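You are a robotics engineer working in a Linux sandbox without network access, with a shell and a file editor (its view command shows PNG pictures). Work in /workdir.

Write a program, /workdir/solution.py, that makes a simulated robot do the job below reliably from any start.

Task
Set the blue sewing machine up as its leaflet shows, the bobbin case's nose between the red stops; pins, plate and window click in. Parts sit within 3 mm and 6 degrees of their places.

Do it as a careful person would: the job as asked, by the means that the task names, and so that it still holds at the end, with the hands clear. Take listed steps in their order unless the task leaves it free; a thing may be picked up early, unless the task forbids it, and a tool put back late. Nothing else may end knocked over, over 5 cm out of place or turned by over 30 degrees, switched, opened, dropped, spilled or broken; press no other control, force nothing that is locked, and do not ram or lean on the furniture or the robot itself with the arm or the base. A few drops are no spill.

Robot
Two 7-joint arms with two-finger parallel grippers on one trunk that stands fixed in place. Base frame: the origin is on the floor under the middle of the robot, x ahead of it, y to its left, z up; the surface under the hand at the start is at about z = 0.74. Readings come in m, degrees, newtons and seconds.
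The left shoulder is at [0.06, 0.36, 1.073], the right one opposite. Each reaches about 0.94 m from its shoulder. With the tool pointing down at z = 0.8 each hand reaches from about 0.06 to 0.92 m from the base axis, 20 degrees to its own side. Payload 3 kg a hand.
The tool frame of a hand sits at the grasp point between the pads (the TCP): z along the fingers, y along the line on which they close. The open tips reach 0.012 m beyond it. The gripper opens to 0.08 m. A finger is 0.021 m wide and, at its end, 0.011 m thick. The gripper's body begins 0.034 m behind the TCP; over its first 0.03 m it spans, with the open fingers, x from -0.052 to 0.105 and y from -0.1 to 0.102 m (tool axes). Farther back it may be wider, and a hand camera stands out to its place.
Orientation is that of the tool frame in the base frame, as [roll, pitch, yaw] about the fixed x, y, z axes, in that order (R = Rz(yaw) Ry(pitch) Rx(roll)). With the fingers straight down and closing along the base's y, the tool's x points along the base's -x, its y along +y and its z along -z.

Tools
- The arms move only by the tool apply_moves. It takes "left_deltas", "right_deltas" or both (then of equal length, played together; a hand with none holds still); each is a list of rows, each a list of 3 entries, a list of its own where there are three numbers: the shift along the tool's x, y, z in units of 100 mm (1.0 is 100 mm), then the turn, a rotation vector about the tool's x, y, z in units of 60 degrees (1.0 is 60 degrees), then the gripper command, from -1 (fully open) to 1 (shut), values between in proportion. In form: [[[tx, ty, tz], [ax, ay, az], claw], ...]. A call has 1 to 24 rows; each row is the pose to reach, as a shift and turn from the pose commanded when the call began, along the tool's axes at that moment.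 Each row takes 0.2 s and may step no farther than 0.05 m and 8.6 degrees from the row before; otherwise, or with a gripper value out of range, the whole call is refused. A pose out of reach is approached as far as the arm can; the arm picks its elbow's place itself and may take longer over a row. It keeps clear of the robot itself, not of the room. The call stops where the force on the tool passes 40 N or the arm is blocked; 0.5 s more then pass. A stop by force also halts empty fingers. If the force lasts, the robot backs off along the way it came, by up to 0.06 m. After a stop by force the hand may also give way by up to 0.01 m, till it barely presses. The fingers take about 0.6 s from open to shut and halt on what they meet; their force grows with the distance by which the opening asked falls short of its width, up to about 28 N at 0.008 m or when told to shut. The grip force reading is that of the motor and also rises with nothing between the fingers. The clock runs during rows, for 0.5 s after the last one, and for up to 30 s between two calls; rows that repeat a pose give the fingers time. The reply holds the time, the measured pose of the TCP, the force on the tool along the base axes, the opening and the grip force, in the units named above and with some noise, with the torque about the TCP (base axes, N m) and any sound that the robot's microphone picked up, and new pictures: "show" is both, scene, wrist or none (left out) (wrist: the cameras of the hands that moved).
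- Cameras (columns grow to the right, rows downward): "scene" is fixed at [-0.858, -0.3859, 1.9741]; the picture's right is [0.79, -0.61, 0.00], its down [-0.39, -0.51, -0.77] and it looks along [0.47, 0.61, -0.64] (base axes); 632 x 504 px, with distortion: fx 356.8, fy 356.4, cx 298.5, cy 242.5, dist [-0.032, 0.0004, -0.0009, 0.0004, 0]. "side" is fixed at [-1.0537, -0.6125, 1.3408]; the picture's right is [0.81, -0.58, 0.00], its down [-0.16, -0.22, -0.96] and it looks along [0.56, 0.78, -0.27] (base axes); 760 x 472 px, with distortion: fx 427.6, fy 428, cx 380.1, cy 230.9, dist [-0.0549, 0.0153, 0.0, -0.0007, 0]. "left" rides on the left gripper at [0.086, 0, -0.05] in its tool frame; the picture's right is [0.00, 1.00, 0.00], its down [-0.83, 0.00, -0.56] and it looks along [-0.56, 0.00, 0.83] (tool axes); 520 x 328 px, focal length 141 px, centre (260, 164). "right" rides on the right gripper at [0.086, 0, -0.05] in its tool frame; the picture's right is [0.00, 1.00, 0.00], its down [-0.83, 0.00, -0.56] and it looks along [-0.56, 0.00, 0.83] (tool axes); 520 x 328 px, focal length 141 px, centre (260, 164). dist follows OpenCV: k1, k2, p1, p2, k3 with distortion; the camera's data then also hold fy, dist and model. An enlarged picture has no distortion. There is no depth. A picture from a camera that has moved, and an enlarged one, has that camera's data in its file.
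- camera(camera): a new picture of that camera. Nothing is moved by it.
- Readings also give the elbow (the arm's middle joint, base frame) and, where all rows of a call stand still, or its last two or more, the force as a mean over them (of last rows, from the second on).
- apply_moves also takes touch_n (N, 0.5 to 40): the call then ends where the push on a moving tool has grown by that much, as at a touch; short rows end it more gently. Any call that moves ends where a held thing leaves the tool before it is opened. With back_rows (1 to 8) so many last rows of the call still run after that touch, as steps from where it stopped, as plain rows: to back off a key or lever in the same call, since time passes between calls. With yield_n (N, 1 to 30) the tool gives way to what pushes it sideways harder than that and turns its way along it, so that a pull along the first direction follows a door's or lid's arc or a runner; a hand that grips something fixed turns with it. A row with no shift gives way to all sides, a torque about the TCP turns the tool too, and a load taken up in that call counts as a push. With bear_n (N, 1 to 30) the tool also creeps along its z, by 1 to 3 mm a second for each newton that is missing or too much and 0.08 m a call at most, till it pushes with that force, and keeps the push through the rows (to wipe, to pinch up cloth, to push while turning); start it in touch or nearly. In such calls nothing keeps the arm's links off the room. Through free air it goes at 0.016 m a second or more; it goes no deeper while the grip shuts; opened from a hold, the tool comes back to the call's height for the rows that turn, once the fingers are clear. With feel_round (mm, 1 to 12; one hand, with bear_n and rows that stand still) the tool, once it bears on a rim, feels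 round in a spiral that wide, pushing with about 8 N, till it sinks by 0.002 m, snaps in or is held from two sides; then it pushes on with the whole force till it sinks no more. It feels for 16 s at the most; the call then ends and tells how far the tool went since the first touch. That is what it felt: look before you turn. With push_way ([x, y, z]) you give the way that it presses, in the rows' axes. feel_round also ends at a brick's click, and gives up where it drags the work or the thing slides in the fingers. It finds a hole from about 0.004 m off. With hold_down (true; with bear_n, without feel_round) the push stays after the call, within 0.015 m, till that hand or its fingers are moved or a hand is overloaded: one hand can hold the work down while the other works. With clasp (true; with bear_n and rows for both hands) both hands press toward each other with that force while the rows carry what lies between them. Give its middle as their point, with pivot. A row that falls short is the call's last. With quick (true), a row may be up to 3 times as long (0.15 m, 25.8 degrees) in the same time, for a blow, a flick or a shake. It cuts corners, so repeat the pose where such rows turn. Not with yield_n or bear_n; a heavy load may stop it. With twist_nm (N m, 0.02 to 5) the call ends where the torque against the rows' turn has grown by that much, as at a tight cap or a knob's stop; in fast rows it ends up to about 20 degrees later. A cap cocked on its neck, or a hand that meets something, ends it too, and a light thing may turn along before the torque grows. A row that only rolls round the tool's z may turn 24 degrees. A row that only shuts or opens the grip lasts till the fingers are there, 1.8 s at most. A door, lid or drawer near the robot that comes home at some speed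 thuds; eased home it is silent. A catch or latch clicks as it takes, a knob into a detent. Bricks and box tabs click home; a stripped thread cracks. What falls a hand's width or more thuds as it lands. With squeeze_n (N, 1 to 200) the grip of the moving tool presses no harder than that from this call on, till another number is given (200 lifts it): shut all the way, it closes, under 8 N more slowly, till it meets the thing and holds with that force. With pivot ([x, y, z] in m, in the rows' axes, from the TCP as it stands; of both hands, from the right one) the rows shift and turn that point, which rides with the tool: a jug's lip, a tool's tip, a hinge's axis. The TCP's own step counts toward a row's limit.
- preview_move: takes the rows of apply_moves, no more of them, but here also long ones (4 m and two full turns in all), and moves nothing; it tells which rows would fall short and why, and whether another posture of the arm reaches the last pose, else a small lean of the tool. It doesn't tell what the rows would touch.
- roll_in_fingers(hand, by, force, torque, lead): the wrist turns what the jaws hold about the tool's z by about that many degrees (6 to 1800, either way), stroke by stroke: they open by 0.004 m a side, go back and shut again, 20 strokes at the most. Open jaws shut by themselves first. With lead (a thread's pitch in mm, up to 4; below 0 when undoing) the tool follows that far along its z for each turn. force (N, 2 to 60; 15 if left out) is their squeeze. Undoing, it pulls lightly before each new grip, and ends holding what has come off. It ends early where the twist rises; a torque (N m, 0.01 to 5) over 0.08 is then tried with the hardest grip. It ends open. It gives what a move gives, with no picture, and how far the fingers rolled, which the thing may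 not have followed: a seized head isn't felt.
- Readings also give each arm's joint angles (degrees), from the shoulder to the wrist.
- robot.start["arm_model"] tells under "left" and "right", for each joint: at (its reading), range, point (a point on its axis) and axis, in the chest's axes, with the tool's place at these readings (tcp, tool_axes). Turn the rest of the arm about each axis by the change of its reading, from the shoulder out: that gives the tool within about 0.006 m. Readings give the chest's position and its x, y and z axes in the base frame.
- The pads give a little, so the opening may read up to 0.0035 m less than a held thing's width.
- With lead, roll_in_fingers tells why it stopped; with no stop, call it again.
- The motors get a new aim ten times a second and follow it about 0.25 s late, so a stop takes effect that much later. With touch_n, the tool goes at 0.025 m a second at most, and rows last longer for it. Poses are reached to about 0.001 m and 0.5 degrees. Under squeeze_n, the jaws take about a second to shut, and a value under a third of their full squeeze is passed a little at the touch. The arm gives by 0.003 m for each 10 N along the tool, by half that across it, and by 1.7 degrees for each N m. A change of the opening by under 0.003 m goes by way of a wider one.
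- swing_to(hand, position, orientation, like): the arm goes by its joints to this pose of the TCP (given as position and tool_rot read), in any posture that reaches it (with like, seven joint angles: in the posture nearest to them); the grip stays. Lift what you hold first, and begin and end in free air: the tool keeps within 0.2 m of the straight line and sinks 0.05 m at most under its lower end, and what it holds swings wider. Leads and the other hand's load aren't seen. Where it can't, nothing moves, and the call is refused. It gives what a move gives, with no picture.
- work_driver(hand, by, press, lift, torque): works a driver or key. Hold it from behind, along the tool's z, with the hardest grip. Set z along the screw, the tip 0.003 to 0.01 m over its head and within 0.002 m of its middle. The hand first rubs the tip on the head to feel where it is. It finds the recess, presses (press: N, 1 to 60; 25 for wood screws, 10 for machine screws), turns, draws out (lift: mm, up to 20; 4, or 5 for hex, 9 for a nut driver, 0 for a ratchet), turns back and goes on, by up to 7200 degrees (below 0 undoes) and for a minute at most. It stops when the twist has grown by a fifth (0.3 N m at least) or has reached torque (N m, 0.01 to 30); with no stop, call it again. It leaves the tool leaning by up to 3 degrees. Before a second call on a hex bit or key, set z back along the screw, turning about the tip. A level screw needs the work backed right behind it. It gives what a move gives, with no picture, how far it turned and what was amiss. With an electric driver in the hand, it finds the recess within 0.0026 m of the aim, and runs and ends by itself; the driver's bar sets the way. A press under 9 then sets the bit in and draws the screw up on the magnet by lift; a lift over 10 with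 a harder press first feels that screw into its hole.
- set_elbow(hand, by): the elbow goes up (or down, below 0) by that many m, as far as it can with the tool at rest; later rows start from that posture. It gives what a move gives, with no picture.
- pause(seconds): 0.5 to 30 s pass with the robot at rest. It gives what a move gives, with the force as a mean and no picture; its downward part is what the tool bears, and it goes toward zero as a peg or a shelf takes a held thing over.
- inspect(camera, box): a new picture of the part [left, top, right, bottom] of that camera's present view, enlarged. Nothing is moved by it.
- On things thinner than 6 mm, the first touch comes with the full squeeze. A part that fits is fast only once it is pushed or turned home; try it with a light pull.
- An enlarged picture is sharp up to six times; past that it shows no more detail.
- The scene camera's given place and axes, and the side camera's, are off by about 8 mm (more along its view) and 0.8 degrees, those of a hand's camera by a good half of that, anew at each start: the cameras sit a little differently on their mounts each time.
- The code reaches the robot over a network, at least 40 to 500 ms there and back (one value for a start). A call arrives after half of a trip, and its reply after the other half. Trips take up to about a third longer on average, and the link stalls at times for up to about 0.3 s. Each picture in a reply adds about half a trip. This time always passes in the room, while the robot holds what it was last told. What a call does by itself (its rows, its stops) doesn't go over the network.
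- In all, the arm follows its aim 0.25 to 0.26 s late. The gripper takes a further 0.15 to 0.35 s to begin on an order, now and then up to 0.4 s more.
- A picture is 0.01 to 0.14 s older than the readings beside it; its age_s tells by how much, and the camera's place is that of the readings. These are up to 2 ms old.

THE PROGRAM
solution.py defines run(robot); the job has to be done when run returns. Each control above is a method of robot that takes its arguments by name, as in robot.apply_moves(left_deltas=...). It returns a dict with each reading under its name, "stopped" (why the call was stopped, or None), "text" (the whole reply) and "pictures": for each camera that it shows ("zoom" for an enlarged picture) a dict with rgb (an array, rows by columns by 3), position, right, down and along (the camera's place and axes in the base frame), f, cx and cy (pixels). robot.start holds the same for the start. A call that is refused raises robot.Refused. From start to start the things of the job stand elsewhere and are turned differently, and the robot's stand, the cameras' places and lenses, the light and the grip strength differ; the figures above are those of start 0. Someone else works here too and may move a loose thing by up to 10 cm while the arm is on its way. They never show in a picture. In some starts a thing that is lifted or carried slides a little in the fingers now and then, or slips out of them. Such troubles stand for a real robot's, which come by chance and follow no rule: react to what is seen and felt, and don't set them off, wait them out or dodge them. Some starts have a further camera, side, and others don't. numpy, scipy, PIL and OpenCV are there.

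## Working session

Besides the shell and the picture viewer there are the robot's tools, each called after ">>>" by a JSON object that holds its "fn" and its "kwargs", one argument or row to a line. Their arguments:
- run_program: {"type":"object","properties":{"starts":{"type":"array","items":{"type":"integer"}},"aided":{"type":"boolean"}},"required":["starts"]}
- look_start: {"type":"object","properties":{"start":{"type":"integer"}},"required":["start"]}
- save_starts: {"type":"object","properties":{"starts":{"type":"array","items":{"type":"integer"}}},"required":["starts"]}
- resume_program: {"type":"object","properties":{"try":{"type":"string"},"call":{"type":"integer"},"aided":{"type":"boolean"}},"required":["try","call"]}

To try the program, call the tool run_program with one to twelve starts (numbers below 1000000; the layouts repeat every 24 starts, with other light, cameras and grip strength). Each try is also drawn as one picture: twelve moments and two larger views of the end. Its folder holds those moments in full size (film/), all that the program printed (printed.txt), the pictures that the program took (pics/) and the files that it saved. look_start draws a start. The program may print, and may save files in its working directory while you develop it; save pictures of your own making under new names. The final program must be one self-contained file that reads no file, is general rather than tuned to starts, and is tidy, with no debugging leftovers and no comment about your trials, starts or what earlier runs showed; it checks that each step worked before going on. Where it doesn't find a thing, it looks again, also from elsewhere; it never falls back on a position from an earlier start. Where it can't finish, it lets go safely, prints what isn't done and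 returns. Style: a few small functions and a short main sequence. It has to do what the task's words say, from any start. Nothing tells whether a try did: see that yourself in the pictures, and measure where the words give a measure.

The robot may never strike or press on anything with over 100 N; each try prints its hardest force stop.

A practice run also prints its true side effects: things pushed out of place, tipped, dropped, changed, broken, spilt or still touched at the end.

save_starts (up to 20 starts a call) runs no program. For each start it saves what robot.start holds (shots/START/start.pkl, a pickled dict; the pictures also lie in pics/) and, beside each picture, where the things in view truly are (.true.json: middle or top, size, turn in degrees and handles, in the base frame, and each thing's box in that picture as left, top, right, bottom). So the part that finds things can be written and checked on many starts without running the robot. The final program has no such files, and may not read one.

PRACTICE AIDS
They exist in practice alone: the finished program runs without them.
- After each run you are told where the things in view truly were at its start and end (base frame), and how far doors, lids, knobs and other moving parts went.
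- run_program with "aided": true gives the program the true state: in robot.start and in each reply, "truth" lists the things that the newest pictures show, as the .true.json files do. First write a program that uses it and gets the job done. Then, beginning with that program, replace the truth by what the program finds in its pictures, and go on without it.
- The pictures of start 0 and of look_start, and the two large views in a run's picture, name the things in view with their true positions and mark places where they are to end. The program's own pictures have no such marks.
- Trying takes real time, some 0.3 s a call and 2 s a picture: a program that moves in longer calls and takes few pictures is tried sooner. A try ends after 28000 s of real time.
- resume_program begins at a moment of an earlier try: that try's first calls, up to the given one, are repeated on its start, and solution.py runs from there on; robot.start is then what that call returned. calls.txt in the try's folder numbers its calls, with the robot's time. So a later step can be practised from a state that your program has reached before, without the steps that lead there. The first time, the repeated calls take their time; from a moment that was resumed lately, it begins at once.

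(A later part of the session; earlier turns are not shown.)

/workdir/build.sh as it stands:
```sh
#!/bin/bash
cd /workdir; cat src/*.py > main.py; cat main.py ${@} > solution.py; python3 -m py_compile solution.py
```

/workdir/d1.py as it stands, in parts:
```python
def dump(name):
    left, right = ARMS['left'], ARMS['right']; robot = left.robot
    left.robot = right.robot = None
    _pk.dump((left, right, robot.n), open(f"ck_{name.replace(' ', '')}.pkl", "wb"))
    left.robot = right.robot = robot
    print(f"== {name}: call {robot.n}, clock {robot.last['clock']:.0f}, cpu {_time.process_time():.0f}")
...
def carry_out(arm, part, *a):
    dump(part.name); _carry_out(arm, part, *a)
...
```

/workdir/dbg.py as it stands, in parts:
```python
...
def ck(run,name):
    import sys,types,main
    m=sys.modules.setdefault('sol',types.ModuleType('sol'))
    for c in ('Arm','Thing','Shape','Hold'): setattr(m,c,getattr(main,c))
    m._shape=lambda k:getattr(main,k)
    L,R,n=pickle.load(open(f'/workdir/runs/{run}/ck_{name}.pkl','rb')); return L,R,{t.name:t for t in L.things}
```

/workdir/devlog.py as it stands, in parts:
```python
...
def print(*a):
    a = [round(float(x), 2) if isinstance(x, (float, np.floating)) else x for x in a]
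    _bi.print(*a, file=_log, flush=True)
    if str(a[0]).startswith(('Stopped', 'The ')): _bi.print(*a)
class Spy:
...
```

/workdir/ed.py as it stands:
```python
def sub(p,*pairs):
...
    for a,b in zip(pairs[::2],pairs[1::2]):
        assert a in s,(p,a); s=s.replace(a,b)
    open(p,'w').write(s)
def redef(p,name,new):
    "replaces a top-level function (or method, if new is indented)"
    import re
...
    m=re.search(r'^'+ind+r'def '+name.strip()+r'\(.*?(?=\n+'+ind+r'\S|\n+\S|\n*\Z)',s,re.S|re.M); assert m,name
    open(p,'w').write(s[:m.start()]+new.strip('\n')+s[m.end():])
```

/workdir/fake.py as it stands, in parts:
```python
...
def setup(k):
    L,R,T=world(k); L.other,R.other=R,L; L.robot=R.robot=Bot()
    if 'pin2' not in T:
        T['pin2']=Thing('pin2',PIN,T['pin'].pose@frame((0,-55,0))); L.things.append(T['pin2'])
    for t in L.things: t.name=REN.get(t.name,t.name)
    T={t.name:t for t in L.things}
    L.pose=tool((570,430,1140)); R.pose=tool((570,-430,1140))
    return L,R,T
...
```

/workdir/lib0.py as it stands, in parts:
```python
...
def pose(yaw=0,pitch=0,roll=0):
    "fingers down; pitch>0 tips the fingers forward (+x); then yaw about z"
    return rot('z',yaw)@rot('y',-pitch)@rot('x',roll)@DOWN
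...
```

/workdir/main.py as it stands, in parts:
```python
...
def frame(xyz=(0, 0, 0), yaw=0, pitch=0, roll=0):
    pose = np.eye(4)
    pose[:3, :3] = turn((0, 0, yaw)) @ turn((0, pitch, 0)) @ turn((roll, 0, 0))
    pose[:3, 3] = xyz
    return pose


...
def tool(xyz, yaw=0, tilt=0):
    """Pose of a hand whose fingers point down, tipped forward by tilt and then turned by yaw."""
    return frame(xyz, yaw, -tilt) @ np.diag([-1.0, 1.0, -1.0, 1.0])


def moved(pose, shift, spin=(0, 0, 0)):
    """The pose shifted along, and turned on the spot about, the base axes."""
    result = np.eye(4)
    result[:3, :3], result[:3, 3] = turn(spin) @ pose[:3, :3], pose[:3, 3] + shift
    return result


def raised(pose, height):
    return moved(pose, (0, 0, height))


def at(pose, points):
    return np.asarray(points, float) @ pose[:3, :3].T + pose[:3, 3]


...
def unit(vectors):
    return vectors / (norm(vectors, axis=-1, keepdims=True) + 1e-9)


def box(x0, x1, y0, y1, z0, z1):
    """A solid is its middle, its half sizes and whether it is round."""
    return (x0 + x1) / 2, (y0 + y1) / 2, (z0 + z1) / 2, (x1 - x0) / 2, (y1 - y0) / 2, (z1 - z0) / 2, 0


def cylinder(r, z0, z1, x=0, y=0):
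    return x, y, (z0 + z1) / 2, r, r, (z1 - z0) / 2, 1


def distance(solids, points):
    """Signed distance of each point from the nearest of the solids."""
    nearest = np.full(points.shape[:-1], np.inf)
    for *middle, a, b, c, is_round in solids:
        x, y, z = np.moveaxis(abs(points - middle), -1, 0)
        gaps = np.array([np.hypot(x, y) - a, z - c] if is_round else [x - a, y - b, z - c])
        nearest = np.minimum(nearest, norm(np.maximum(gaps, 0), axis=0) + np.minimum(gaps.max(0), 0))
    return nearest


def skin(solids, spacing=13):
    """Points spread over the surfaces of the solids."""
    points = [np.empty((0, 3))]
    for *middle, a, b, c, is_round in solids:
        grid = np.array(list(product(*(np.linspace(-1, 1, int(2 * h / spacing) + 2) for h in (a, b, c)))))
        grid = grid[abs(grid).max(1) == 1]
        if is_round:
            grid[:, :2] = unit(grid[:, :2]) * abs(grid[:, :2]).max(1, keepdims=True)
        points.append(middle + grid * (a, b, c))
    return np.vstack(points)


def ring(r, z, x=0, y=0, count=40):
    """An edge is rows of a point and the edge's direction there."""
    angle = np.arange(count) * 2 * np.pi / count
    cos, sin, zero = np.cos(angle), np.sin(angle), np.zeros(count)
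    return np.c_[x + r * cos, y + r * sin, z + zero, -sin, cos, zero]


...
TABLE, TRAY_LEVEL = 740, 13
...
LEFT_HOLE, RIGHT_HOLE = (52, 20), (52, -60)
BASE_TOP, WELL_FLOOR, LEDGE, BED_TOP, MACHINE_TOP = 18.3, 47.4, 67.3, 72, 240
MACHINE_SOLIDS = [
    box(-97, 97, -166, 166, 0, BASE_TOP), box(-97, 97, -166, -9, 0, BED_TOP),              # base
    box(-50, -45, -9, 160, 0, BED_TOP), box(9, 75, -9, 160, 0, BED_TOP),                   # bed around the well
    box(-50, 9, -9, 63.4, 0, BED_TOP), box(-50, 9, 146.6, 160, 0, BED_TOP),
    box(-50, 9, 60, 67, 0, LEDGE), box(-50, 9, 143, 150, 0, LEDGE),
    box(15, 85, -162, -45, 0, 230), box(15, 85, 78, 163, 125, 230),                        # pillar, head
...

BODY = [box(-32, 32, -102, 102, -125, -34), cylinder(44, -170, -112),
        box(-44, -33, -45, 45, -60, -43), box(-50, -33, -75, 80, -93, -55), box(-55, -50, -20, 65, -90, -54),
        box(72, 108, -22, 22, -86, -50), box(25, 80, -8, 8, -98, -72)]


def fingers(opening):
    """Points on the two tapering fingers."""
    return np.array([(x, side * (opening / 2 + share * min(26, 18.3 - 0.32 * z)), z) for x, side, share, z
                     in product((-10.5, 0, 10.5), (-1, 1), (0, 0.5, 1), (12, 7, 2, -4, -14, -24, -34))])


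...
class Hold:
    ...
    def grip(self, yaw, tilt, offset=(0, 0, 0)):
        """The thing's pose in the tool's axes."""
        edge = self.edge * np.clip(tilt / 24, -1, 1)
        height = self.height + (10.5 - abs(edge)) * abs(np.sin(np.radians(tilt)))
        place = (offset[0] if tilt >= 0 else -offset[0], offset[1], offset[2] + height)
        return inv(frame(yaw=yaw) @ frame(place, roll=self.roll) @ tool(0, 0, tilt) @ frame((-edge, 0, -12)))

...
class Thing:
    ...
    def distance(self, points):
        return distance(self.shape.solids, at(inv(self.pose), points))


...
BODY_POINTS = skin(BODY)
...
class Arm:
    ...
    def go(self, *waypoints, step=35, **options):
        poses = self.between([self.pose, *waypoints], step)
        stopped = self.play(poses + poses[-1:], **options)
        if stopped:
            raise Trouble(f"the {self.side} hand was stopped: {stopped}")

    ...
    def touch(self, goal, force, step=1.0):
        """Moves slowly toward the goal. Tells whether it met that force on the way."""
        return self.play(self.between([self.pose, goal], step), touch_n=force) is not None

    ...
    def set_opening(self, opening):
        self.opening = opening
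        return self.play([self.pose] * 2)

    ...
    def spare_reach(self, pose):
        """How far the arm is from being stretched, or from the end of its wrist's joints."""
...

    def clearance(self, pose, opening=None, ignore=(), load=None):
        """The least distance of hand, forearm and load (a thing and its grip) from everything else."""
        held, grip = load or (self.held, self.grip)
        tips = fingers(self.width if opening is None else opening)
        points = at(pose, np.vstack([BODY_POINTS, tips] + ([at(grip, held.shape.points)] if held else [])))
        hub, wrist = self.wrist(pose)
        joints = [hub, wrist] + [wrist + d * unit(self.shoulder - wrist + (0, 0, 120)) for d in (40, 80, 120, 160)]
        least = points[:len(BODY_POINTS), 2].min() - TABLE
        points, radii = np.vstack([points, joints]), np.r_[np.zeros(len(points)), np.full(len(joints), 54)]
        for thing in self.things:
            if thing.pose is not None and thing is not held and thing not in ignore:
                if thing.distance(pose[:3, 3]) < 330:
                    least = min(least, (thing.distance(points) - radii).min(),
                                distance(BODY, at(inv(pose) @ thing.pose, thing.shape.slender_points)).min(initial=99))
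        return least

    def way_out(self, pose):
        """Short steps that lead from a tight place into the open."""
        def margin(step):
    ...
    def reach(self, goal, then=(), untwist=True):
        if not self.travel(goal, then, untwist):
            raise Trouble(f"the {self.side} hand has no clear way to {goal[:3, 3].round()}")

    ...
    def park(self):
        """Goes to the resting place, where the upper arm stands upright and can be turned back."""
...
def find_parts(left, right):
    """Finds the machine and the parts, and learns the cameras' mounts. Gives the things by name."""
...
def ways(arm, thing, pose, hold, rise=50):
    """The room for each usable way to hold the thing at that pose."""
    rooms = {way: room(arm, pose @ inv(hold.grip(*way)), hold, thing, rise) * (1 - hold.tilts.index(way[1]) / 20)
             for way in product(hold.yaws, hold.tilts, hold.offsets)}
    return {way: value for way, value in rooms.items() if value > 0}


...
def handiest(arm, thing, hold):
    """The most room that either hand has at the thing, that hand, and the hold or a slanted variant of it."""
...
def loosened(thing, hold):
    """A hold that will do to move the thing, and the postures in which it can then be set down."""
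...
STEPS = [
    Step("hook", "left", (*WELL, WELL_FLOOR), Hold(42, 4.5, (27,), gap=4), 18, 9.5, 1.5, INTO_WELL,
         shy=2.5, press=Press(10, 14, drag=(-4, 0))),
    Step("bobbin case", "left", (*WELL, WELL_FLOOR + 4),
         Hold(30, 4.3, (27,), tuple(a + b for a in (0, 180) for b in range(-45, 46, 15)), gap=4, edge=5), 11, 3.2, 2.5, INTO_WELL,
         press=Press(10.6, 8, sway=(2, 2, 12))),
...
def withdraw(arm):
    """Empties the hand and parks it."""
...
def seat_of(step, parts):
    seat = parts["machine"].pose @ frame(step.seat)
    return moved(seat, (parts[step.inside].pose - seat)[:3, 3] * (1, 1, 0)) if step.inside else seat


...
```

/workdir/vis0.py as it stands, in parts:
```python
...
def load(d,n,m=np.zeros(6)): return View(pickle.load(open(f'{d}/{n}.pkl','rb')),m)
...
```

View /workdir/runs/051_start0/film.png

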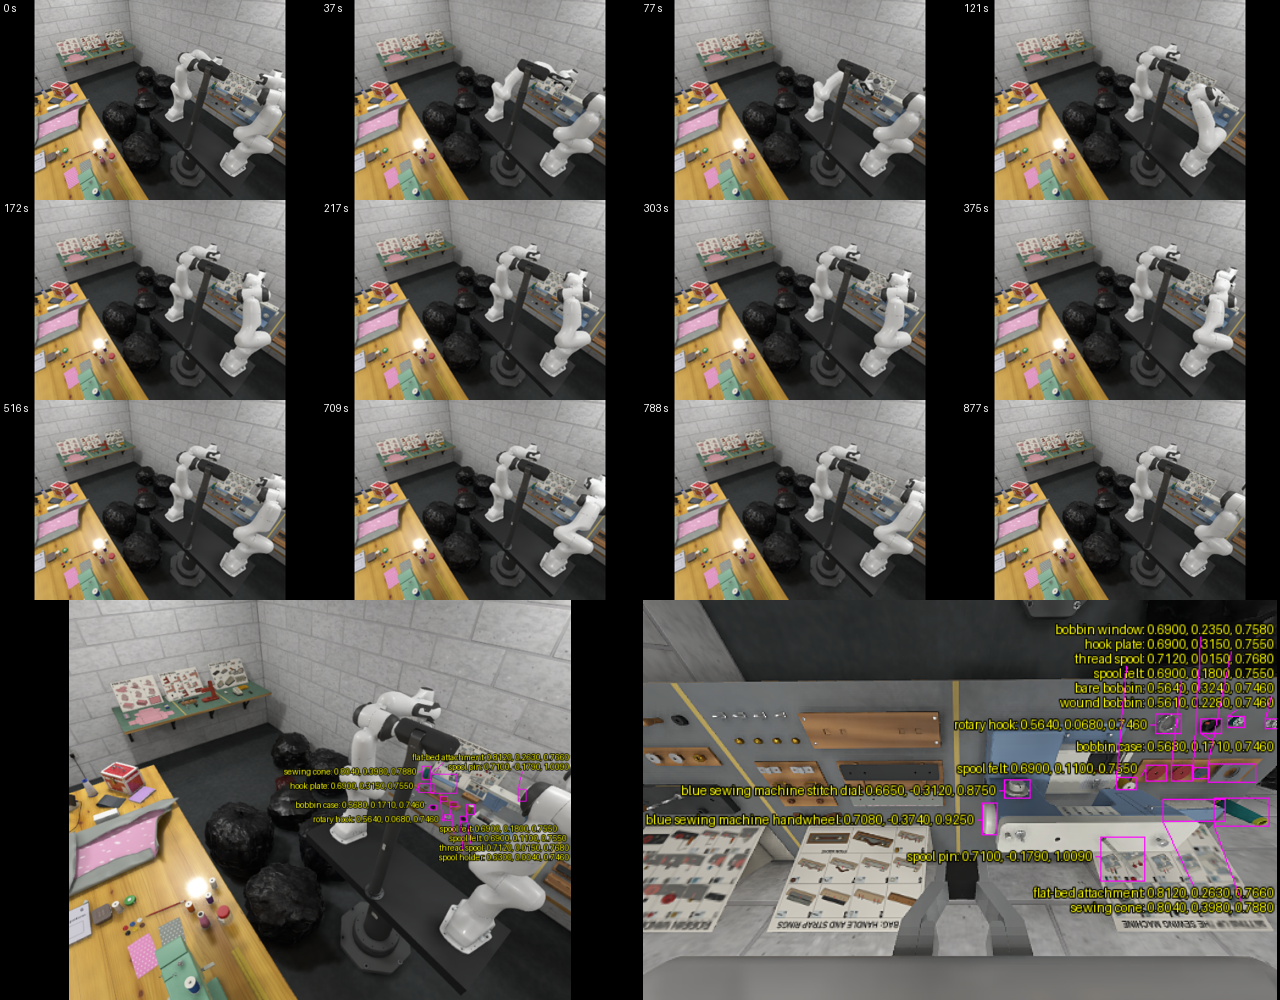

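```bash
cd /workdir; cat > t64.py <<'P'
from dbg import *
tip,out=pickle.load(open('runs/051_start0/probe.pkl','rb'))
P=np.array([o[3] for o in out if o[2]]); S=np.array([o[1] for o in out if o[2]])
for s in (1,-1):
    q=P[(s*P[:,1]>15)&(s*P[:,1]<90)&(abs(P[:,0])<60)&((abs(P[:,0])>35)|(P[:,2]>-32.6))&(P[:,2]<-25.5)]
    def f(x): 
        r=np.maximum(np.hypot(q[:,0]-x[0],q[:,1]-x[1])-2,0); return np.hypot(r,q[:,2]-x[2])-x[3]
    r=least_squares(f,[0,55*s,-73,50]); print(r.x.round(1),f(r.x).round(1))
M,out=pickle.load(open('runs/049_start28/probe.pkl','rb'))
L,R,T=ck('047_start60','push'); M2=T['machine'].pose
poses=[inv(M)@o[0] for o in out]+[inv(M2)@frame(xyz,y,p,r) for xyz,(r,p,y) in (((871.8+1.3,-142.9,914.8),(-175.1,-11.2,-7.7)),((870.1+.5,-142.6,922.9),(-175.5,-10.6,-8.4)))]
pts=skin([s for s in MACHINE_SOLIDS if s[2]+s[5]>100],2)
for Pz in poses:
    q=at(inv(Pz),pts)
    d=[distance([box(-32,32,-102,102,-125,-34)],q),distance([cylinder(44,-170,-112)],q),distance([box(-53,0,-18,18,-84,-44)],q),norm(q-(0,55,-74),axis=1)-50,norm(q-(0,-56,-74),axis=1)-44]
    k=np.argmin([x.min() for x in d]); print([round(x.min(),1) for x in d],q[d[k].argmin()].round())
P
python3 t64.py
```

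```text
[ -0.9  52.8 -72.5  49.9] [ 2.5  1.  -0.7 -1.3 -0.8 -1.1 -0.4 -0.6 -0.7  0.1  0.7  0.1 -0.9  0.5  0.3 -0.1  0.4  0.8 -1.8 -0.1  1.   1.2]
[  0.9 -55.9 -78.3  48.5] [-0.  -0.2 -0.2  0.5  0.1  0.   0.1 -0.4]
[np.float64(4.0), np.float64(38.8), np.float64(27.7), np.float64(5.2), np.float64(64.6)] [-36. 104. -60.]
[np.float64(-0.8), np.float64(29.5), np.float64(17.3), np.float64(3.1), np.float64(48.2)] [-31. 101. -65.]
[np.float64(6.6), np.float64(20.6), np.float64(9.0), np.float64(2.6), np.float64(29.8)] [-40.  90. -74.]
[np.float64(2.3), np.float64(11.6), np.float64(2.2), np.float64(2.8), np.float64(11.1)] [-55. -16. -60.]
[np.float64(8.6), np.float64(18.4), np.float64(6.3), np.float64(16.9), np.float64(7.8)] [-59. -18. -58.]
[np.float64(5.9), np.float64(27.3), np.float64(14.7), np.float64(35.0), np.float64(7.8)] [ -37. -105.  -59.]
[np.float64(0.9), np.float64(35.4), np.float64(24.5), np.float64(52.4), np.float64(7.3)] [ -33. -101. -110.]
[np.float64(4.5), np.float64(50.6), np.float64(28.5), np.float64(5.8), np.float64(67.6)] [-36. 104. -34.]
[np.float64(0.1), np.float64(44.1), np.float64(18.7), np.float64(6.0), np.float64(49.9)] [-32. 101. -35.]
[np.float64(7.6), np.float64(37.5), np.float64(9.9), np.float64(5.9), np.float64(30.7)] [-55.  64. -73.]
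[np.float64(13.7), np.float64(36.1), np.float64(2.4), np.float64(5.8), np.float64(11.4)] [-55. -17. -45.]
[np.float64(12.8), np.float64(37.4), np.float64(6.7), np.float64(20.3), np.float64(8.3)] [-60. -19. -45.]
[np.float64(6.2), np.float64(42.3), np.float64(14.9), np.float64(37.4), np.float64(8.0)] [ -38. -105.  -34.]
[np.float64(1.4), np.float64(48.2), np.float64(24.6), np.float64(54.6), np.float64(7.9)] [ -33. -103.  -35.]
[np.float64(0.1), np.float64(67.0), np.float64(23.2), np.float64(4.4), np.float64(63.9)] [-32. 101. -54.]
[np.float64(4.4), np.float64(62.9), np.float64(13.4), np.float64(4.4), np.float64(46.4)] [-27. 102. -30.]
[np.float64(5.6), np.float64(60.2), np.float64(4.5), np.float64(4.2), np.float64(28.3)] [-50.  63. -54.]
[np.float64(11.6), np.float64(59.4), np.float64(-1.2), np.float64(6.1), np.float64(11.8)] [-52. -17. -45.]
[np.float64(4.8), np.float64(59.1), np.float64(-1.0), np.float64(16.7), np.float64(4.7)] [-52. -16. -54.]
[np.float64(-0.8), np.float64(59.7), np.float64(7.3), np.float64(34.0), np.float64(3.9)] [ -31. -101.  -36.]
[np.float64(-1.0), np.float64(65.7), np.float64(21.9), np.float64(56.0), np.float64(8.2)] [ -30. -101.  -36.]
[np.float64(2.1), np.float64(36.4), np.float64(28.7), np.float64(6.9), np.float64(68.3)] [-34. 103. -98.]
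[np.float64(2.2), np.float64(27.2), np.float64(18.5), np.float64(6.8), np.float64(50.2)] [-33. 104. -73.]
[np.float64(8.8), np.float64(19.0), np.float64(9.8), np.float64(6.1), np.float64(31.5)] [-42.  92. -74.]
[np.float64(17.8), np.float64(13.5), np.float64(6.4), np.float64(7.1), np.float64(16.2)] [-59. -18. -86.]
[np.float64(11.9), np.float64(18.3), np.float64(8.9), np.float64(19.5), np.float64(11.6)] [-61. -20. -86.]
[np.float64(4.1), np.float64(24.8), np.float64(16.0), np.float64(35.1), np.float64(9.9)] [ -36. -104. -100.]
[np.float64(-0.7), np.float64(33.3), np.float64(25.6), np.float64(52.3), np.float64(9.5)] [ -31. -101.  -99.]
[np.float64(-2.2), np.float64(68.3), np.float64(23.5), np.float64(6.2), np.float64(67.5)] [-19. 100. -38.]
[np.float64(-5.7), np.float64(63.0), np.float64(11.9), np.float64(4.9), np.float64(48.4)] [-25.  95. -40.]
[np.float64(-1.7), np.float64(57.4), np.float64(3.0), np.float64(4.8), np.float64(29.6)] [-30.  91. -36.]
[np.float64(6.1), np.float64(56.1), np.float64(-0.8), np.float64(7.7), np.float64(14.0)] [-52.  15. -46.]
[np.float64(1.5), np.float64(56.3), np.float64(-0.6), np.float64(19.2), np.float64(6.1)] [-52. -16. -46.]
[np.float64(-1.6), np.float64(62.3), np.float64(9.2), np.float64(39.4), np.float64(7.8)] [ -30. -100.  -37.]
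[np.float64(-1.4), np.float64(69.7), np.float64(23.4), np.float64(60.9), np.float64(11.9)] [ -31. -101.  -39.]
[np.float64(18.8), np.float64(37.6), np.float64(9.2), np.float64(7.5), np.float64(27.7)] [-56.  62. -83.]
[np.float64(17.6), np.float64(45.6), np.float64(9.1), np.float64(6.1), np.float64(28.5)] [-56.  63. -74.]
```

```bash
cd /workdir; cat ed.py; cat > e7.py <<'P'
from ed import *
redef('a_geo','box','''def box(x0, x1, y0, y1, z0, z1):
    """A solid is its middle, its half sizes and in how many of its axes it is round."""
    return (x0 + x1) / 2, (y0 + y1) / 2, (z0 + z1) / 2, (x1 - x0) / 2, (y1 - y0) / 2, (z1 - z0) / 2, 1
''')
redef('a_geo','cylinder','''def cylinder(r, z0, z1, x=0, y=0):
    return x, y, (z0 + z1) / 2, r, r, (z1 - z0) / 2, 2


def ball(r, x, y, z):
    return x, y, z, r, r, r, 3
''')
redef('a_geo','distance','''def distance(solids, points):
    """Signed distance of each point from the nearest of the solids."""
    nearest = np.full(points.shape[:-1], np.inf)
    for *middle, a, b, c, round_axes in solids:
        x, y, z = np.moveaxis(abs(points - middle), -1, 0)
        gaps = np.array([x - a, y - b, z - c] if round_axes == 1 else
                        [np.hypot(x, y) - a, z - c] if round_axes == 2 else [np.hypot(np.hypot(x, y), z) - a])
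        nearest = np.minimum(nearest, norm(np.maximum(gaps, 0), axis=0) + np.minimum(gaps.max(0), 0))
    return nearest
''')
redef('a_geo','skin','''def skin(solids, spacing=13):
    """Points spread over the surface that the solids have together."""
    points = [np.empty((0, 3))]
    for *middle, a, b, c, round_axes in solids:
        grid = np.array(list(product(*(np.linspace(-1, 1, int(2 * h / spacing) + 2) for h in (a, b, c)))))
        grid = grid[abs(grid).max(1) == 1]
        grid[:, :round_axes] = unit(grid[:, :round_axes]) * abs(grid[:, :round_axes]).max(1, keepdims=True)
        points.append(middle + grid * (a, b, c))
    points = np.vstack(points)
    return points[distance(solids, points) > -3]
''')
sub('b_shapes','''        box(-44, -33, -45, 45, -60, -43), box(-50, -33, -75, 80, -93, -55), box(-55, -50, -20, 65, -90, -54),
''','''        ball(51, 0, 53, -73), ball(48, 0, -55, -77), box(-54, -30, -19, 19, -86, -44),
''')
P
python3 e7.py; ./build.sh devlog.py d1.py; cat > t65.py <<'P'
from dbg import *
import main
print(len(BODY_POINTS))
L,R,T=ck('050_start84','bobbincase')
c=T['bobbin case']; hold=loosened(c,STEPS[1].hold)[0]
hand=c.pose@inv(hold.grip(45,-15))
for up in (0,10,20,35,50): print(up, round(L.clearance(raised(hand,up),38,[c]),1))
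print(handiest(L,c,hold)[0], ways(L,c,c.pose,hold))
def presses(run,ckn,names):
    L,R,T=ck(run,ckn)
    for st in STEPS:
        if st.name in names:
            how=st.press; seat=T['machine'].pose@frame(st.seat); part=T[st.name]; part.pose=seat
            tips = frame((-10.5 * min(how.tilt / 15, 1), 0, -12)); home=tool(at(seat, (0, 0, how.height)), how.yaw, how.tilt) @ tips
            A=L if st.side=='left' else R
            print(st.name,[round(float(A.clearance(raised(home,u),how.opening,[part])),1) for u in (0,6,12,22,30)], 'body',[[ (t.name,round(float(t.distance(at(raised(home,u),BODY_POINTS)).min()),1)) for t in (T['machine'],T['cone'])] for u in (0,6,22)])
presses('050_start64','hook',['hook','bobbin case','wound bobbin','plate','window','attachment'])
P
python3 t65.py
```

```text
def sub(p,*pairs):
    p='/workdir/'+(p if '.' in p else 'src/'+p+'.py'); s=open(p).read()
    for a,b in zip(pairs[::2],pairs[1::2]):
        assert a in s,(p,a); s=s.replace(a,b)
    open(p,'w').write(s)
def redef(p,name,new):
    "replaces a top-level function (or method, if new is indented)"
    import re
    p='/workdir/'+(p if '.' in p else 'src/'+p+'.py'); s=open(p).read(); ind=re.match(' *',name).group()
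    m=re.search(r'^'+ind+r'def '+name.strip()+r'\(.*?(?=\n+'+ind+r'\S|\n+\S|\n*\Z)',s,re.S|re.M); assert m,name
    open(p,'w').write(s[:m.start()]+new.strip('\n')+s[m.end():])
1143
0 5.5
10 4.2
20 1.0
35 -0.6
50 -0.6
4.8336341100525715 {}
hook [-3.2, -1.0, 0.9, 0.9, 0.9] body [[('machine', 0.9), ('cone', -3.2)], [('machine', 0.9), ('cone', -1.0)], [('machine', 0.9), ('cone', 15.0)]]
bobbin case [-2.4, 0.9, 0.9, 0.9, 0.9] body [[('machine', 0.9), ('cone', -2.4)], [('machine', 0.9), ('cone', 3.6)], [('machine', 0.9), ('cone', 19.6)]]
wound bobbin [0.9, 0.9, 0.9, 0.9, 0.3] body [[('machine', 0.9), ('cone', 1.0)], [('machine', 0.9), ('cone', 7.0)], [('machine', 0.9), ('cone', 23.0)]]
plate [0.9, 0.9, 0.9, 0.8, -2.8] body [[('machine', 0.9), ('cone', 7.9)], [('machine', 0.9), ('cone', 13.9)], [('machine', 0.9), ('cone', 29.9)]]
window [7.5, 9.4, 9.4, 4.7, 0.4] body [[('machine', 9.4), ('cone', 11.1)], [('machine', 9.4), ('cone', 17.1)], [('machine', 5.8), ('cone', 33.1)]]
attachment [10.2, 15.9, 21.2, 29.7, 37.1] body [[('machine', 34.8), ('cone', 38.7)], [('machine', 40.3), ('cone', 42.8)], [('machine', 50.2), ('cone', 54.2)]]
```

```bash
cd /workdir; cp src_047/a_geo.py /tmp/a47.py; cat > e7.py <<'P'
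from ed import *
redef('a_geo','box','''def box(x0, x1, y0, y1, z0, z1):
    """A solid is its middle, its half sizes and whether it is round."""
    return (x0 + x1) / 2, (y0 + y1) / 2, (z0 + z1) / 2, (x1 - x0) / 2, (y1 - y0) / 2, (z1 - z0) / 2, 0
''')
sub('a_geo','''(z1 - z0) / 2, 2


def ball(r, x, y, z):
    return x, y, z, r, r, r, 3
''','''(z1 - z0) / 2, 1
''')
redef('a_geo','distance','''def distance(solids, points):
    """Signed distance of each point from the nearest of the solids."""
    nearest = np.full(points.shape[:-1], np.inf)
    for *middle, a, b, c, is_round in solids:
        x, y, z = np.moveaxis(abs(points - middle), -1, 0)
        gaps = np.array([np.hypot(x, y) - a, z - c] if is_round else [x - a, y - b, z - c])
        nearest = np.minimum(nearest, norm(np.maximum(gaps, 0), axis=0) + np.minimum(gaps.max(0), 0))
    return nearest
''')
redef('a_geo','skin','''def skin(solids, spacing=13):
    """Points spread over the surfaces of the solids."""
    points = [np.empty((0, 3))]
    for *middle, a, b, c, is_round in solids:
        grid = np.array(list(product(*(np.linspace(-1, 1, int(2 * h / spacing) + 2) for h in (a, b, c)))))
        grid = grid[abs(grid).max(1) == 1]
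        if is_round:
            grid[:, :2] = unit(grid[:, :2]) * abs(grid[:, :2]).max(1, keepdims=True)
        points.append(middle + grid * (a, b, c))
    return np.vstack(points)
''')
sub('b_shapes','''BODY = [box(-32, 32, -102, 102, -125, -34), cylinder(44, -170, -112),
        ball(51, 0, 53, -73), ball(48, 0, -55, -77), box(-54, -30, -19, 19, -86, -44),
        box(72, 108, -22, 22, -86, -50), box(25, 80, -8, 8, -98, -72)]
''','''# The hand in the tool's axes: its body, and two bulges on it as their middles and radii.
BODY = [box(-32, 32, -102, 102, -125, -34), cylinder(44, -170, -112), box(-52.5, -33, -19, 19, -85, -44),
        box(72, 108, -22, 22, -86, -50), box(25, 80, -8, 8, -98, -72)]
BULGES = np.array([(0, 53, -73, 51), (0, -55, -77, 48)])
''')
redef('d_arm','    clearance','''    def clearance(self, pose, opening=None, ignore=(), load=None):
        """The least distance of hand, forearm and load (a thing and its grip) from everything else."""
        held, grip = load or (self.held, self.grip)
        hub, wrist = self.wrist(pose)
        joints = [hub] + [wrist + d * unit(self.shoulder - wrist + (0, 0, 120)) for d in range(0, 161, 40)]
        points = np.vstack([joints, at(pose, BULGES[:, :3]), at(pose, BODY_POINTS)])
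        radii = np.r_[np.full(len(joints), 54), BULGES[:, 3], np.zeros(len(BODY_POINTS))]
        least = (points[:, 2] - radii).min() - TABLE
        tips = fingers(self.width if opening is None else opening)
        points = np.vstack([points, at(pose, tips)] + ([at(pose @ grip, held.shape.points)] if held else []))
        radii = np.pad(radii, (0, len(points) - len(radii)))
        for thing in self.things:
            if thing.pose is not None and thing is not held and thing not in ignore:
                if thing.distance(pose[:3, 3]) < 330:
                    slender = at(inv(pose) @ thing.pose, thing.shape.slender_points)
                    least = min(least, (thing.distance(points) - radii).min(), distance(BODY, slender).min(initial=99))
        return least
''')
P
python3 e7.py; diff src/a_geo.py /tmp/a47.py; ./build.sh devlog.py d1.py; cat > t66.py <<'P'
from fake import *
for k in range(24):
    L,R,T=setup(k); M=T['machine'].pose; s=f'{k:2d} '
    for st in STEPS[:6]:
        seat=M@frame(st.seat); part=T[st.name]; how=st.press
        tips = frame((-10.5 * min(how.tilt / 15, 1), 0, -12)); home=tool(at(seat, (0, 0, how.height)), how.yaw, how.tilt) @ tips
        ins=raised(seat@frame(pitch=-st.lean),st.leave-1)@inv(st.hold.grip(*st.ways[0]))
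        for t in L.things:
            if t is part or t.name in ('machine',) or t.pose is None: continue
            oth=[o for o in L.things if o is not t]
            g=[min(L.clearance(raised(h,u),o,oth) for u in (0,20)) for h,o in ((home,how.opening),(ins,st.hold.width+8))]
            if min(g)<10: s+=f' {st.name[-5:]}/{t.name}{at(inv(M),t.middle)[:2].round().astype(int).tolist()}:{g[0]:.0f},{g[1]:.0f}'
        L.things.remove(part)
    print(s)
P
python3 t66.py; python3 t65.py
```

```text
8,9c8,9
< from functools import cache, cached_property
< from itertools import chain, groupby, islice, product
---
> from functools import cached_property
> from itertools import chain, islice, product
 0 
 1 
 2 
 3 
 4 
 5 
 6 
 7 
 8 
 9 
10 
11 
12 
13 
14 
15 
16  hook/cone[-61, 215]:-4,-4  case/cone[-61, 215]:-2,-4 obbin/cone[-61, 215]:1,-3 plate/cone[-61, 215]:8,8 indow/cone[-61, 215]:11,10
17 
18 
19 
20 
21 
22 
23 
924
0 5.5
10 3.9
20 0.5
35 -1.0
50 -1.0
4.838105020927287 {(135, -50, (0, 0, 0)): np.float64(0.07334371886943244)}
hook [-3.2, -1.0, 2.3, 2.3, 2.3] body [[('machine', 2.3), ('cone', -3.2)], [('machine', 2.3), ('cone', -1.0)], [('machine', 2.3), ('cone', 15.0)]]
bobbin case [-2.4, 2.3, 2.3, 2.3, 2.3] body [[('machine', 2.3), ('cone', -2.4)], [('machine', 2.3), ('cone', 3.6)], [('machine', 2.3), ('cone', 19.6)]]
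wound bobbin [1.0, 2.3, 2.3, 2.3, 1.8] body [[('machine', 2.3), ('cone', 1.0)], [('machine', 2.3), ('cone', 7.0)], [('machine', 2.3), ('cone', 23.0)]]
plate [2.3, 2.3, 2.3, 2.3, -1.3] body [[('machine', 2.3), ('cone', 7.9)], [('machine', 2.3), ('cone', 13.9)], [('machine', 2.3), ('cone', 29.9)]]
window [7.5, 10.6, 10.6, 6.2, 1.9] body [[('machine', 10.6), ('cone', 11.1)], [('machine', 10.6), ('cone', 17.1)], [('machine', 7.0), ('cone', 33.1)]]
attachment [10.2, 15.9, 21.2, 29.7, 37.1] body [[('machine', 34.8), ('cone', 38.7)], [('machine', 40.3), ('cone', 42.8)], [('machine', 51.6), ('cone', 54.2)]]
```

```bash
cd /workdir; cat > t67.py <<'P'
from fake import *
L,R,T=setup(0); M=T['machine'].pose; pin=T['left pin']; pin.pose=M@frame((*LEFT_HOLE,MACHINE_TOP-18)); tip=at(pin.pose,(0,0,94))
for name,tilts,p in (('back',(-90,-70,-50),(-66,0,-90)),('front',(90,70,50),(110,0,-90))):
    for tilt in tilts:
        s=''
        for yaw in range(0,360,30):
            Rm=tool((0,0,0),yaw,tilt); h=moved(Rm,tip-at(Rm,p))
            s+=f' {yaw}:{R.spare_reach(h):.0f}/{R.clearance(raised(h,-30),0,[pin]):.0f}'
        print(name,tilt,s)
P
python3 t67.py
```

```text
back -90  0:-54/51 30:-56/46 60:7/54 90:82/48 120:-27/55 150:-39/60 180:-40/55 210:-41/53 240:-49/56 270:-28/45 300:84/37 330:9/47
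back -70  0:-21/44 30:-22/43 60:29/43 90:91/43 120:143/43 150:54/43 180:22/45 210:18/43 240:-48/42 270:26/43 300:93/40 330:31/38
back -50  0:36/27 30:35/27 60:65/24 90:104/23 120:134/25 150:133/27 180:74/29 210:16/27 240:-47/22 270:20/22 300:85/23 330:66/22
front 90  0:-31/48 30:-31/48 60:-26/48 90:-15/48 120:80/48 150:5/48 180:-57/48 210:-58/48 240:-70/48 270:-12/48 300:-14/48 330:-26/48
front 70  0:39/34 30:38/34 60:67/34 90:136/34 120:92/34 150:36/34 180:-15/34 210:-16/34 240:-66/34 270:-5/34 300:62/34 330:69/34
front 50  0:117/22 30:117/22 60:123/22 90:122/22 120:107/22 150:79/22 180:53/22 210:21/22 240:-57/22 270:5/22 300:70/22 330:123/22
```

```bash
cd /workdir; cat > d2.py <<'P'
def run(robot):
    robot = Spy(robot); things = []
    arms = {side: Arm(robot, side, things) for side in ("left", "right")}
    arms["left"].other, arms["right"].other = arms["right"], arms["left"]
    parts = find_parts(arms["left"], arms["right"])
    step = [s for s in STEPS if s.name == 'left pin'][0]
    arm = arms['right']; pin = parts['left pin']
    carry_out(arm, pin, step, seat_of(step, parts))
    tip = at(pin.pose, (0, 0, 94)); out = []
    arm.set_opening(0)
    zs = (-36, -50, -64, -78, -92, -106, -120, -134, -150, -170, -190)
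    plans = [('back', 100, -80, [(-50, y, z) for y in (-98, -80, -55, -30, -15, 0, 15, 30, 55, 80, 98) for z in zs], 22, 45),
             ('front', 100, 80, [(50, y, z) for y in (-98, -80, -55, -32, -16, 0, 16, 32, 55, 80, 98) for z in zs], 75, 45)]
    for name, yaw, tilt, pts, up, depth in plans:
        R = tool((0, 0, 0), yaw, tilt)
        def hand(p): return moved(R, tip - at(R, p))
        try:
            arm.park(); arm.reach(raised(hand(pts[0]), up + 15))
        except Trouble as e:
            print(name, e); continue
        for p in pts:
            h = hand(p)
            if abs(p[1]) > 60 and p[2] < -140: continue
            if min(arm.spare_reach(h), arm.spare_reach(raised(h, up))) < 5: print('reach', name, p); continue
            d = depth
            while d > -up and arm.clearance(raised(h, -d), ignore=[pin]) < 2: d -= 3
            try:
                arm.go(moved(arm.pose, (0, 0, h[2, 3] + up - arm.pose[2, 3])), raised(h, up), step=30)
            except Trouble as e:
                print(name, p, e); continue
            hit = arm.touch(raised(h, -d), 2, 4)
            out.append((name, p, hit, at(inv(arm.pose), tip), arm.pose, arm.robot.last['right_force'], arm.torque))
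            _pk.dump((tip, out), open('probe.pkl', 'wb'))
        arm.go(raised(arm.pose, 130))
    withdraw(arm)
P
./build.sh devlog.py d1.py d2.py
```

```text
(no output)
```

>>> {"fn": "run_program", "kwargs": {
  "starts": [0]
}}

```text
start 0: the program ran to its end; ended at 1323 s after 555 calls; force stops 0; side effects: none; picture: runs/052_start0/film.png
truly, at the start (base frame, m): rotary hook middle [0.564, 0.068, 0.746], turned -2.0 degrees; bobbin case middle [0.568, 0.171, 0.746], turned 163.0 degrees; wound bobbin middle [0.561, 0.228, 0.746], turned -105.0 degrees; bare bobbin middle [0.564, 0.324, 0.746], turned -115.0 degrees; flat-bed attachment middle [0.812, 0.263, 0.766], turned 92.0 degrees; spool felt middle [0.69, 0.18, 0.755], turned -90.0 degrees; spool felt middle [0.69, 0.11, 0.755], turned -90.0 degrees; sewing cone middle [0.804, 0.398, 0.788], turned 13.0 degrees; thread spool middle [0.712, 0.015, 0.768], turned 77.0 degrees; spool holder middle [0.63, 0.004, 0.746], turned -112.0 degrees; hook plate middle [0.69, 0.315, 0.755], turned -90.0 degrees; bobbin window middle [0.69, 0.235, 0.758], turned -90.0 degrees; spool pin middle [0.837, 0.102, 0.793], turned -86.0 degrees; spool pin middle [0.84, 0.047, 0.793], turned -86.0 degrees; blue sewing machine stitch dial middle [0.665, -0.312, 0.875], turned to 0.0 degrees (shut 0.0, open 240.0); blue sewing machine handwheel middle [0.708, -0.374, 0.925], turned to 0.0 degrees (shut 0.0, open 360.0)
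truly, at the end (base frame, m): rotary hook middle [0.564, 0.068, 0.746], turned -2.0 degrees; bobbin case middle [0.568, 0.171, 0.746], turned 163.0 degrees; wound bobbin middle [0.561, 0.228, 0.746], turned -105.0 degrees; bare bobbin middle [0.564, 0.324, 0.746], turned -115.0 degrees; flat-bed attachment middle [0.812, 0.263, 0.766], turned 92.0 degrees; spool felt middle [0.69, 0.18, 0.755], turned -90.0 degrees; spool felt middle [0.69, 0.11, 0.755], turned -90.0 degrees; sewing cone middle [0.804, 0.398, 0.788], turned 13.0 degrees; thread spool middle [0.712, 0.015, 0.768], turned 77.0 degrees; spool holder middle [0.63, 0.004, 0.746], turned -112.0 degrees; hook plate middle [0.69, 0.315, 0.755], turned -90.0 degrees; bobbin window middle [0.69, 0.235, 0.758], turned -90.0 degrees; spool pin middle [0.71, -0.18, 1.009], turned 78.0 degrees; spool pin middle [0.84, 0.047, 0.793], turned -86.0 degrees; blue sewing machine handwheel middle [0.708, -0.374, 0.925], turned to 0.0 degrees (shut 0.0, open 360.0); blue sewing machine stitch dial middle [0.665, -0.312, 0.875], turned to 0.0 degrees (shut 0.0, open 240.0)
truly, parts that move: blue sewing machine stitch dial turns from 0 (shut) to 240 (open) degrees: 0 at the start, 0 to 0 on the way, 0 at the end; blue sewing machine handwheel turns from 0 (shut) to 360 (open) degrees: 0 at the start, 0 to 0 on the way, 0 at the end
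```

```bash
cd /workdir; grep -v -E "touch$|pic$|^reach" runs/052_start0/log.txt | tail -5 | cut -c1-200; cat > t63.py <<'P'
from dbg import *
tip,out=pickle.load(open('runs/052_start0/probe.pkl','rb'))
def md(q): return min(distance(BODY,q[None])[0],(norm(BULGES[:,:3]-q,axis=1)-BULGES[:,3]).min(), norm(q-(0,0,-207))-54)
for name in ('back','front'):
    o=[x for x in out if x[0]==name]
    if not o: continue
    rows=sorted({x[1][1] for x in o}); cols=sorted({x[1][2] for x in o})[::-1]
    print(name,' '.join(f'{c:12d}' for c in cols))
    for r in rows:
        s=f'{r:5d} '
        for c in cols:
            m=[x for x in o if x[1][1]==r and x[1][2]==c]
            s+=' '*13 if not m else f'{m[0][3][0]:4.0f},{m[0][3][2]:4.0f}:{md(m[0][3]):3.0f}' if m[0][2] else f' ({m[0][3][0]:4.0f}):{md(m[0][3]):3.0f}  '
        print(s)
P
python3 t63.py
```

```text
   [312] the right forearm leant on something, up to 46 N / stopped in row 16 (right hand): the arm was blocked (forearm on something outside)
   at [ 823.5 -288.3 1075.9] [-172.5, -80.0, -87.4] F [0.2, -0.5, -0.4] T [0.01, 0.0, -0.02] J [30.4, 55.4, -18.1, 55.4, -63.5, 91.0, -69.5] E [0.3355, -0.2323, 1.1864]
   [314] the right forearm leant on something, up to 46 N / stopped in row 16 (right hand): the arm was blocked (forearm on something outside)
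   at [ 831.9 -300.7 1062.9] [-172.0, -79.5, -87.7] F [-0.2, -0.3, 0.6] T [0.02, 0.03, 0.0] J [29.1, 57.0, -18.3, 54.2, -63.0, 89.4, -69.2] E [0.3399, -0.2318, 1.182]
   [315] the right forearm leant on something, up to 9 N
back          -36          -50          -64          -78          -92         -106         -120         -134         -150         -170         -190
  -98  -32, -39: -0 -32, -54: -0 -31, -67: -1 -31, -81: -1 -32, -96: -0 (  -5): -4   (  -5):  2   (  -6): 18                                         
  -80  -32, -40: -0 -36, -53:  2 -44, -65:  3 -46, -78:  5 -46, -92:  6 -40,-108:  8 -27,-123: -2 (  -6): 17                                         
  -55  -31, -39: -1 -43, -51:  2 -50, -64:  3 -53, -77:  5 -53, -92:  7 -51,-105: 10 -48,-120: 16 -42,-135: 14 -20,-156: 14 (  -5):  8   ( -23):  6  
  -30  -32, -39: -0 -36, -52:  3 -44, -65:  4 -50, -78:  8 -53, -91: 12 -55,-105: 19 -56,-119: 19 -53,-133: 17 -46,-151: 10 (  -8):-11   ( -22):-15  
  -15  -32, -40: -0 -52, -50: -0 -53, -63:  0 -52, -77: -0 -51, -92:  7 -55,-105: 14 -56,-119: 14 -55,-132: 13 -47,-150:  6 -40,-172:  1 -40,-190: -8
    0  -31, -39: -1 -52, -49: -0 -52, -64: -0 -52, -77: -0 -53, -92:  7 -55,-105: 13 -55,-119: 11 -53,-134:  9 -44,-151:  0 -43,-171:  1 -42,-191: -9
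   15  -31, -39: -1 -52, -50: -0 -53, -63:  0 -52, -78: -0 -55, -91:  6 -56,-104: 16 -54,-120: 12 -50,-134:  8 -40,-152: -1 -30,-174: -5 ( -29):-17  
   30  -32, -40: -0 -43, -52:  2 -50, -63:  5 -54, -78:  8 -56, -91: 12 -55,-105: 17 -51,-120: 15 -44,-135:  9 -34,-154:  2 (  -6):-10   ( -16):-18  
   55  -40, -38:  2 -49, -50:  3 -54, -63:  4 -56, -77:  5 -55, -91:  7 -51,-105:  9 -43,-121: 11 -28,-137: 12 (  -6): 11   (  -5):  9   ( -13):  4  
   80  -32, -39: -0 -43, -51:  4 -49, -65:  6 -51, -78:  7 -48, -92:  8 -40,-108:  8 -21,-124: -1 -17,-139: 14                                       
   98                            -35, -67:  3 -32, -81: -0 -32, -96: -0 -35,-105:  3 -39,-121:  7 -30,-137: 12                                       
front          -36          -50          -64          -78          -92         -106         -120         -134         -150         -170         -190
  -98   32, -40: -0  32, -53: -0  32, -67:  0  32, -82: -0  32, -95: -0 (   6): -4   (   5):  4   (   5): 16                                         
  -80   32, -40: -0  36, -53:  2  44, -65:  4  46, -78:  5  47, -93:  7  40,-107:  8 (   7):  3   (   6): 17                                         
  -55  (  32):  0    44, -51:  3  50, -64:  4  54, -78:  6  53, -91:  7  51,-106: 11  45,-121: 13 (  43): 15   (  26): 17   (  29): 17   (  29): 10  
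  -32  (  33):  1    39, -52:  4  45, -65:  4  49, -78:  7  52, -91: 10  52,-106: 16  50,-121: 16 (  50): 15   (  53): 17   (  55): 20   (  59): 16  
  -16  (  33):  1   (  35):  3   (  38):  6    43, -79:  8  49, -92:  8  53,-105: 11  55,-119: 13  53,-134: 11 (  66): 24   (  65): 23   (  64): 14  
    0  (  33):  1   (  35):  3   101, -55: -5 109, -67:  1  52, -93: -5  55,-105:  7  55,-119: 11  53,-133:  9 (  64): 20   (  64): 20   (  65): 14  
   16  (  33):  1   (  35):  3    45, -67:  8  50, -77:  8  54, -91:  9  55,-105: 10  54,-118: 12 (  50):  8   (  65): 23   (  66): 24   (  63): 14  
   32  (  33):  1    42, -51:  0  48, -64:  2  53, -76:  6  55, -90: 10  54,-105: 16  52,-120: 17 (  49): 15   (  66): 29   (  65): 29   (  65): 21  
   55   38, -38:  0  47, -50:  1  52, -63:  2  54, -77:  4  54, -91:  6  50,-106:  9 (  46): 14   (  48): 19   (  53): 32   (  55): 33   (  59): 29  
   80   32, -39: -0  41, -51:  2  47, -65:  4  49, -77:  5  46, -93:  6  39,-108:  7 (   5):  4   (   7): 17                                         
   98   31, -38: -1  31, -53: -1  33, -68:  1  33, -81:  1  31, -95: -1 (   6): -4   (   5):  3   (   5): 17                                         
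```

```bash
cd /workdir; cat > t68.py <<'P'
from dbg import *
D=[]
for run in ('051','052'):
    tip,out=pickle.load(open(f'runs/{run}_start0/probe.pkl','rb'))
    rimp=np.vstack([tip+ring(r,z,count=12)[:,:3] for r,z in ((1.8,0.3),(2.85,-1),(2.85,-6),(2.85,-12))])
    for o in out:
        if run=='051' and o[2] and o[3][2]>-25.9: continue
        D.append((o[2],at(inv(o[4]),rimp),o[3]))
hit=np.array([d[0] for d in D]); Q=np.array([d[1] for d in D]); C=np.array([d[2] for d in D])
base=distance([box(-31.6, 31.6, -103, 100, -125, -34), box(-52, -30, -19, 19, -84, -44.5), box(72, 108, -22, 22, -86, -50),box(25, 80, -8, 8, -98, -72),cylinder(43,-200,-112)],Q).min(1)
def gap(x):
    B=x.reshape(-1,4); return np.minimum(base,(norm(Q[:,:,None]-B[:,:3],axis=3)-B[:,3]).min((1,2)))
def f(x):
    g=gap(x); return np.where(hit,g,np.minimum(g,0))
r=least_squares(f,np.array([0,55,-80,56, 0,-55,-80,54, 0,0,-113,56.]),loss='soft_l1')
print(r.x.reshape(-1,4).round(1)); g=f(r.x); print(np.percentile(abs(g),[50,90]))
for c,gg,h in zip(C,g,hit):
    if abs(gg)>2.5: print(c.round(),round(gg,1),h)
P
python3 t68.py
```

```text
[[  -0.8   51.9  -80.2   55.5]
 [   0.3  -52.2  -85.1   53.4]
 [  -0.9   -7.5 -116.9   56.7]]
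[0.3  3.08]
[ 43. -65. -59.] -3.1 False
[-46. -50. -60.] -2.6 False
[-38. -34. -56.] -3.6 True
[ 42. -35. -59.] -2.8 False
[ 83.  -0. -56.] -6.7 True
[ 98.  -0. -54.] -4.0 True
[-38.  19. -51.] -2.8 True
[ 85.  21. -67.] -4.3 False
[ 98.  20. -66.] -4.5 False
[107.  20. -67.] -3.1 False
[ 43.  36. -60.] -6.8 False
[-54.  50. -67.] -2.9 False
[-46.  50. -49.] -2.6 True
[-46.  65. -52.] -2.5 True
[ 43.  66. -52.] -3.7 True
[  -5.  -98. -114.] -7.3 False
[ -27.  -81. -123.] -3.7 True
[ -48.  -56. -120.] 4.6 True
[ -42.  -54. -135.] 6.0 True
[ -20.  -55. -156.] 4.6 True
[-53. -30. -91.] 3.8 True
[  -8.  -30. -177.] -14.1 False
[ -22.  -30. -195.] -6.6 False
[ -53.   -1. -134.] -2.7 True
[ -44.   -1. -151.] -2.9 True
[-55.  16. -91.] 5.0 True
[ -56.   14. -104.] 2.7 True
[ -30.   19. -174.] -8.8 True
[ -29.   17. -192.] -9.8 False
[-56.  30. -91.] 3.6 True
[ -55.   30. -105.] 6.6 True
[ -51.   30. -120.] 4.5 True
[  -6.   32. -177.] -12.8 False
[ -16.   30. -196.] -7.3 False
[ -28.   55. -137.] 4.8 True
[ -21.   81. -124.] -4.4 True
[ -17.   82. -139.] 8.6 True
[ -39.   93. -121.] 7.1 True
[ -30.   99. -137.] 9.1 True
[   6.  -98. -114.] -7.5 False
[   7.  -80. -128.] -4.5 False
[  45.  -55. -121.] 2.7 True
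[101.  -0. -55.] -7.0 True
[ 52.  -1. -93.] -7.9 True
[ 45.  16. -67.] 3.2 True
[ 50.  16. -77.] 5.2 True
[ 54.  17. -91.] 5.7 True
[  55.   15. -105.] 3.8 True
[ 55.  32. -90.] 3.2 True
[  54.   32. -105.] 7.0 True
[  52.   32. -120.] 7.6 True
[   6.   98. -115.] -4.7 False
```

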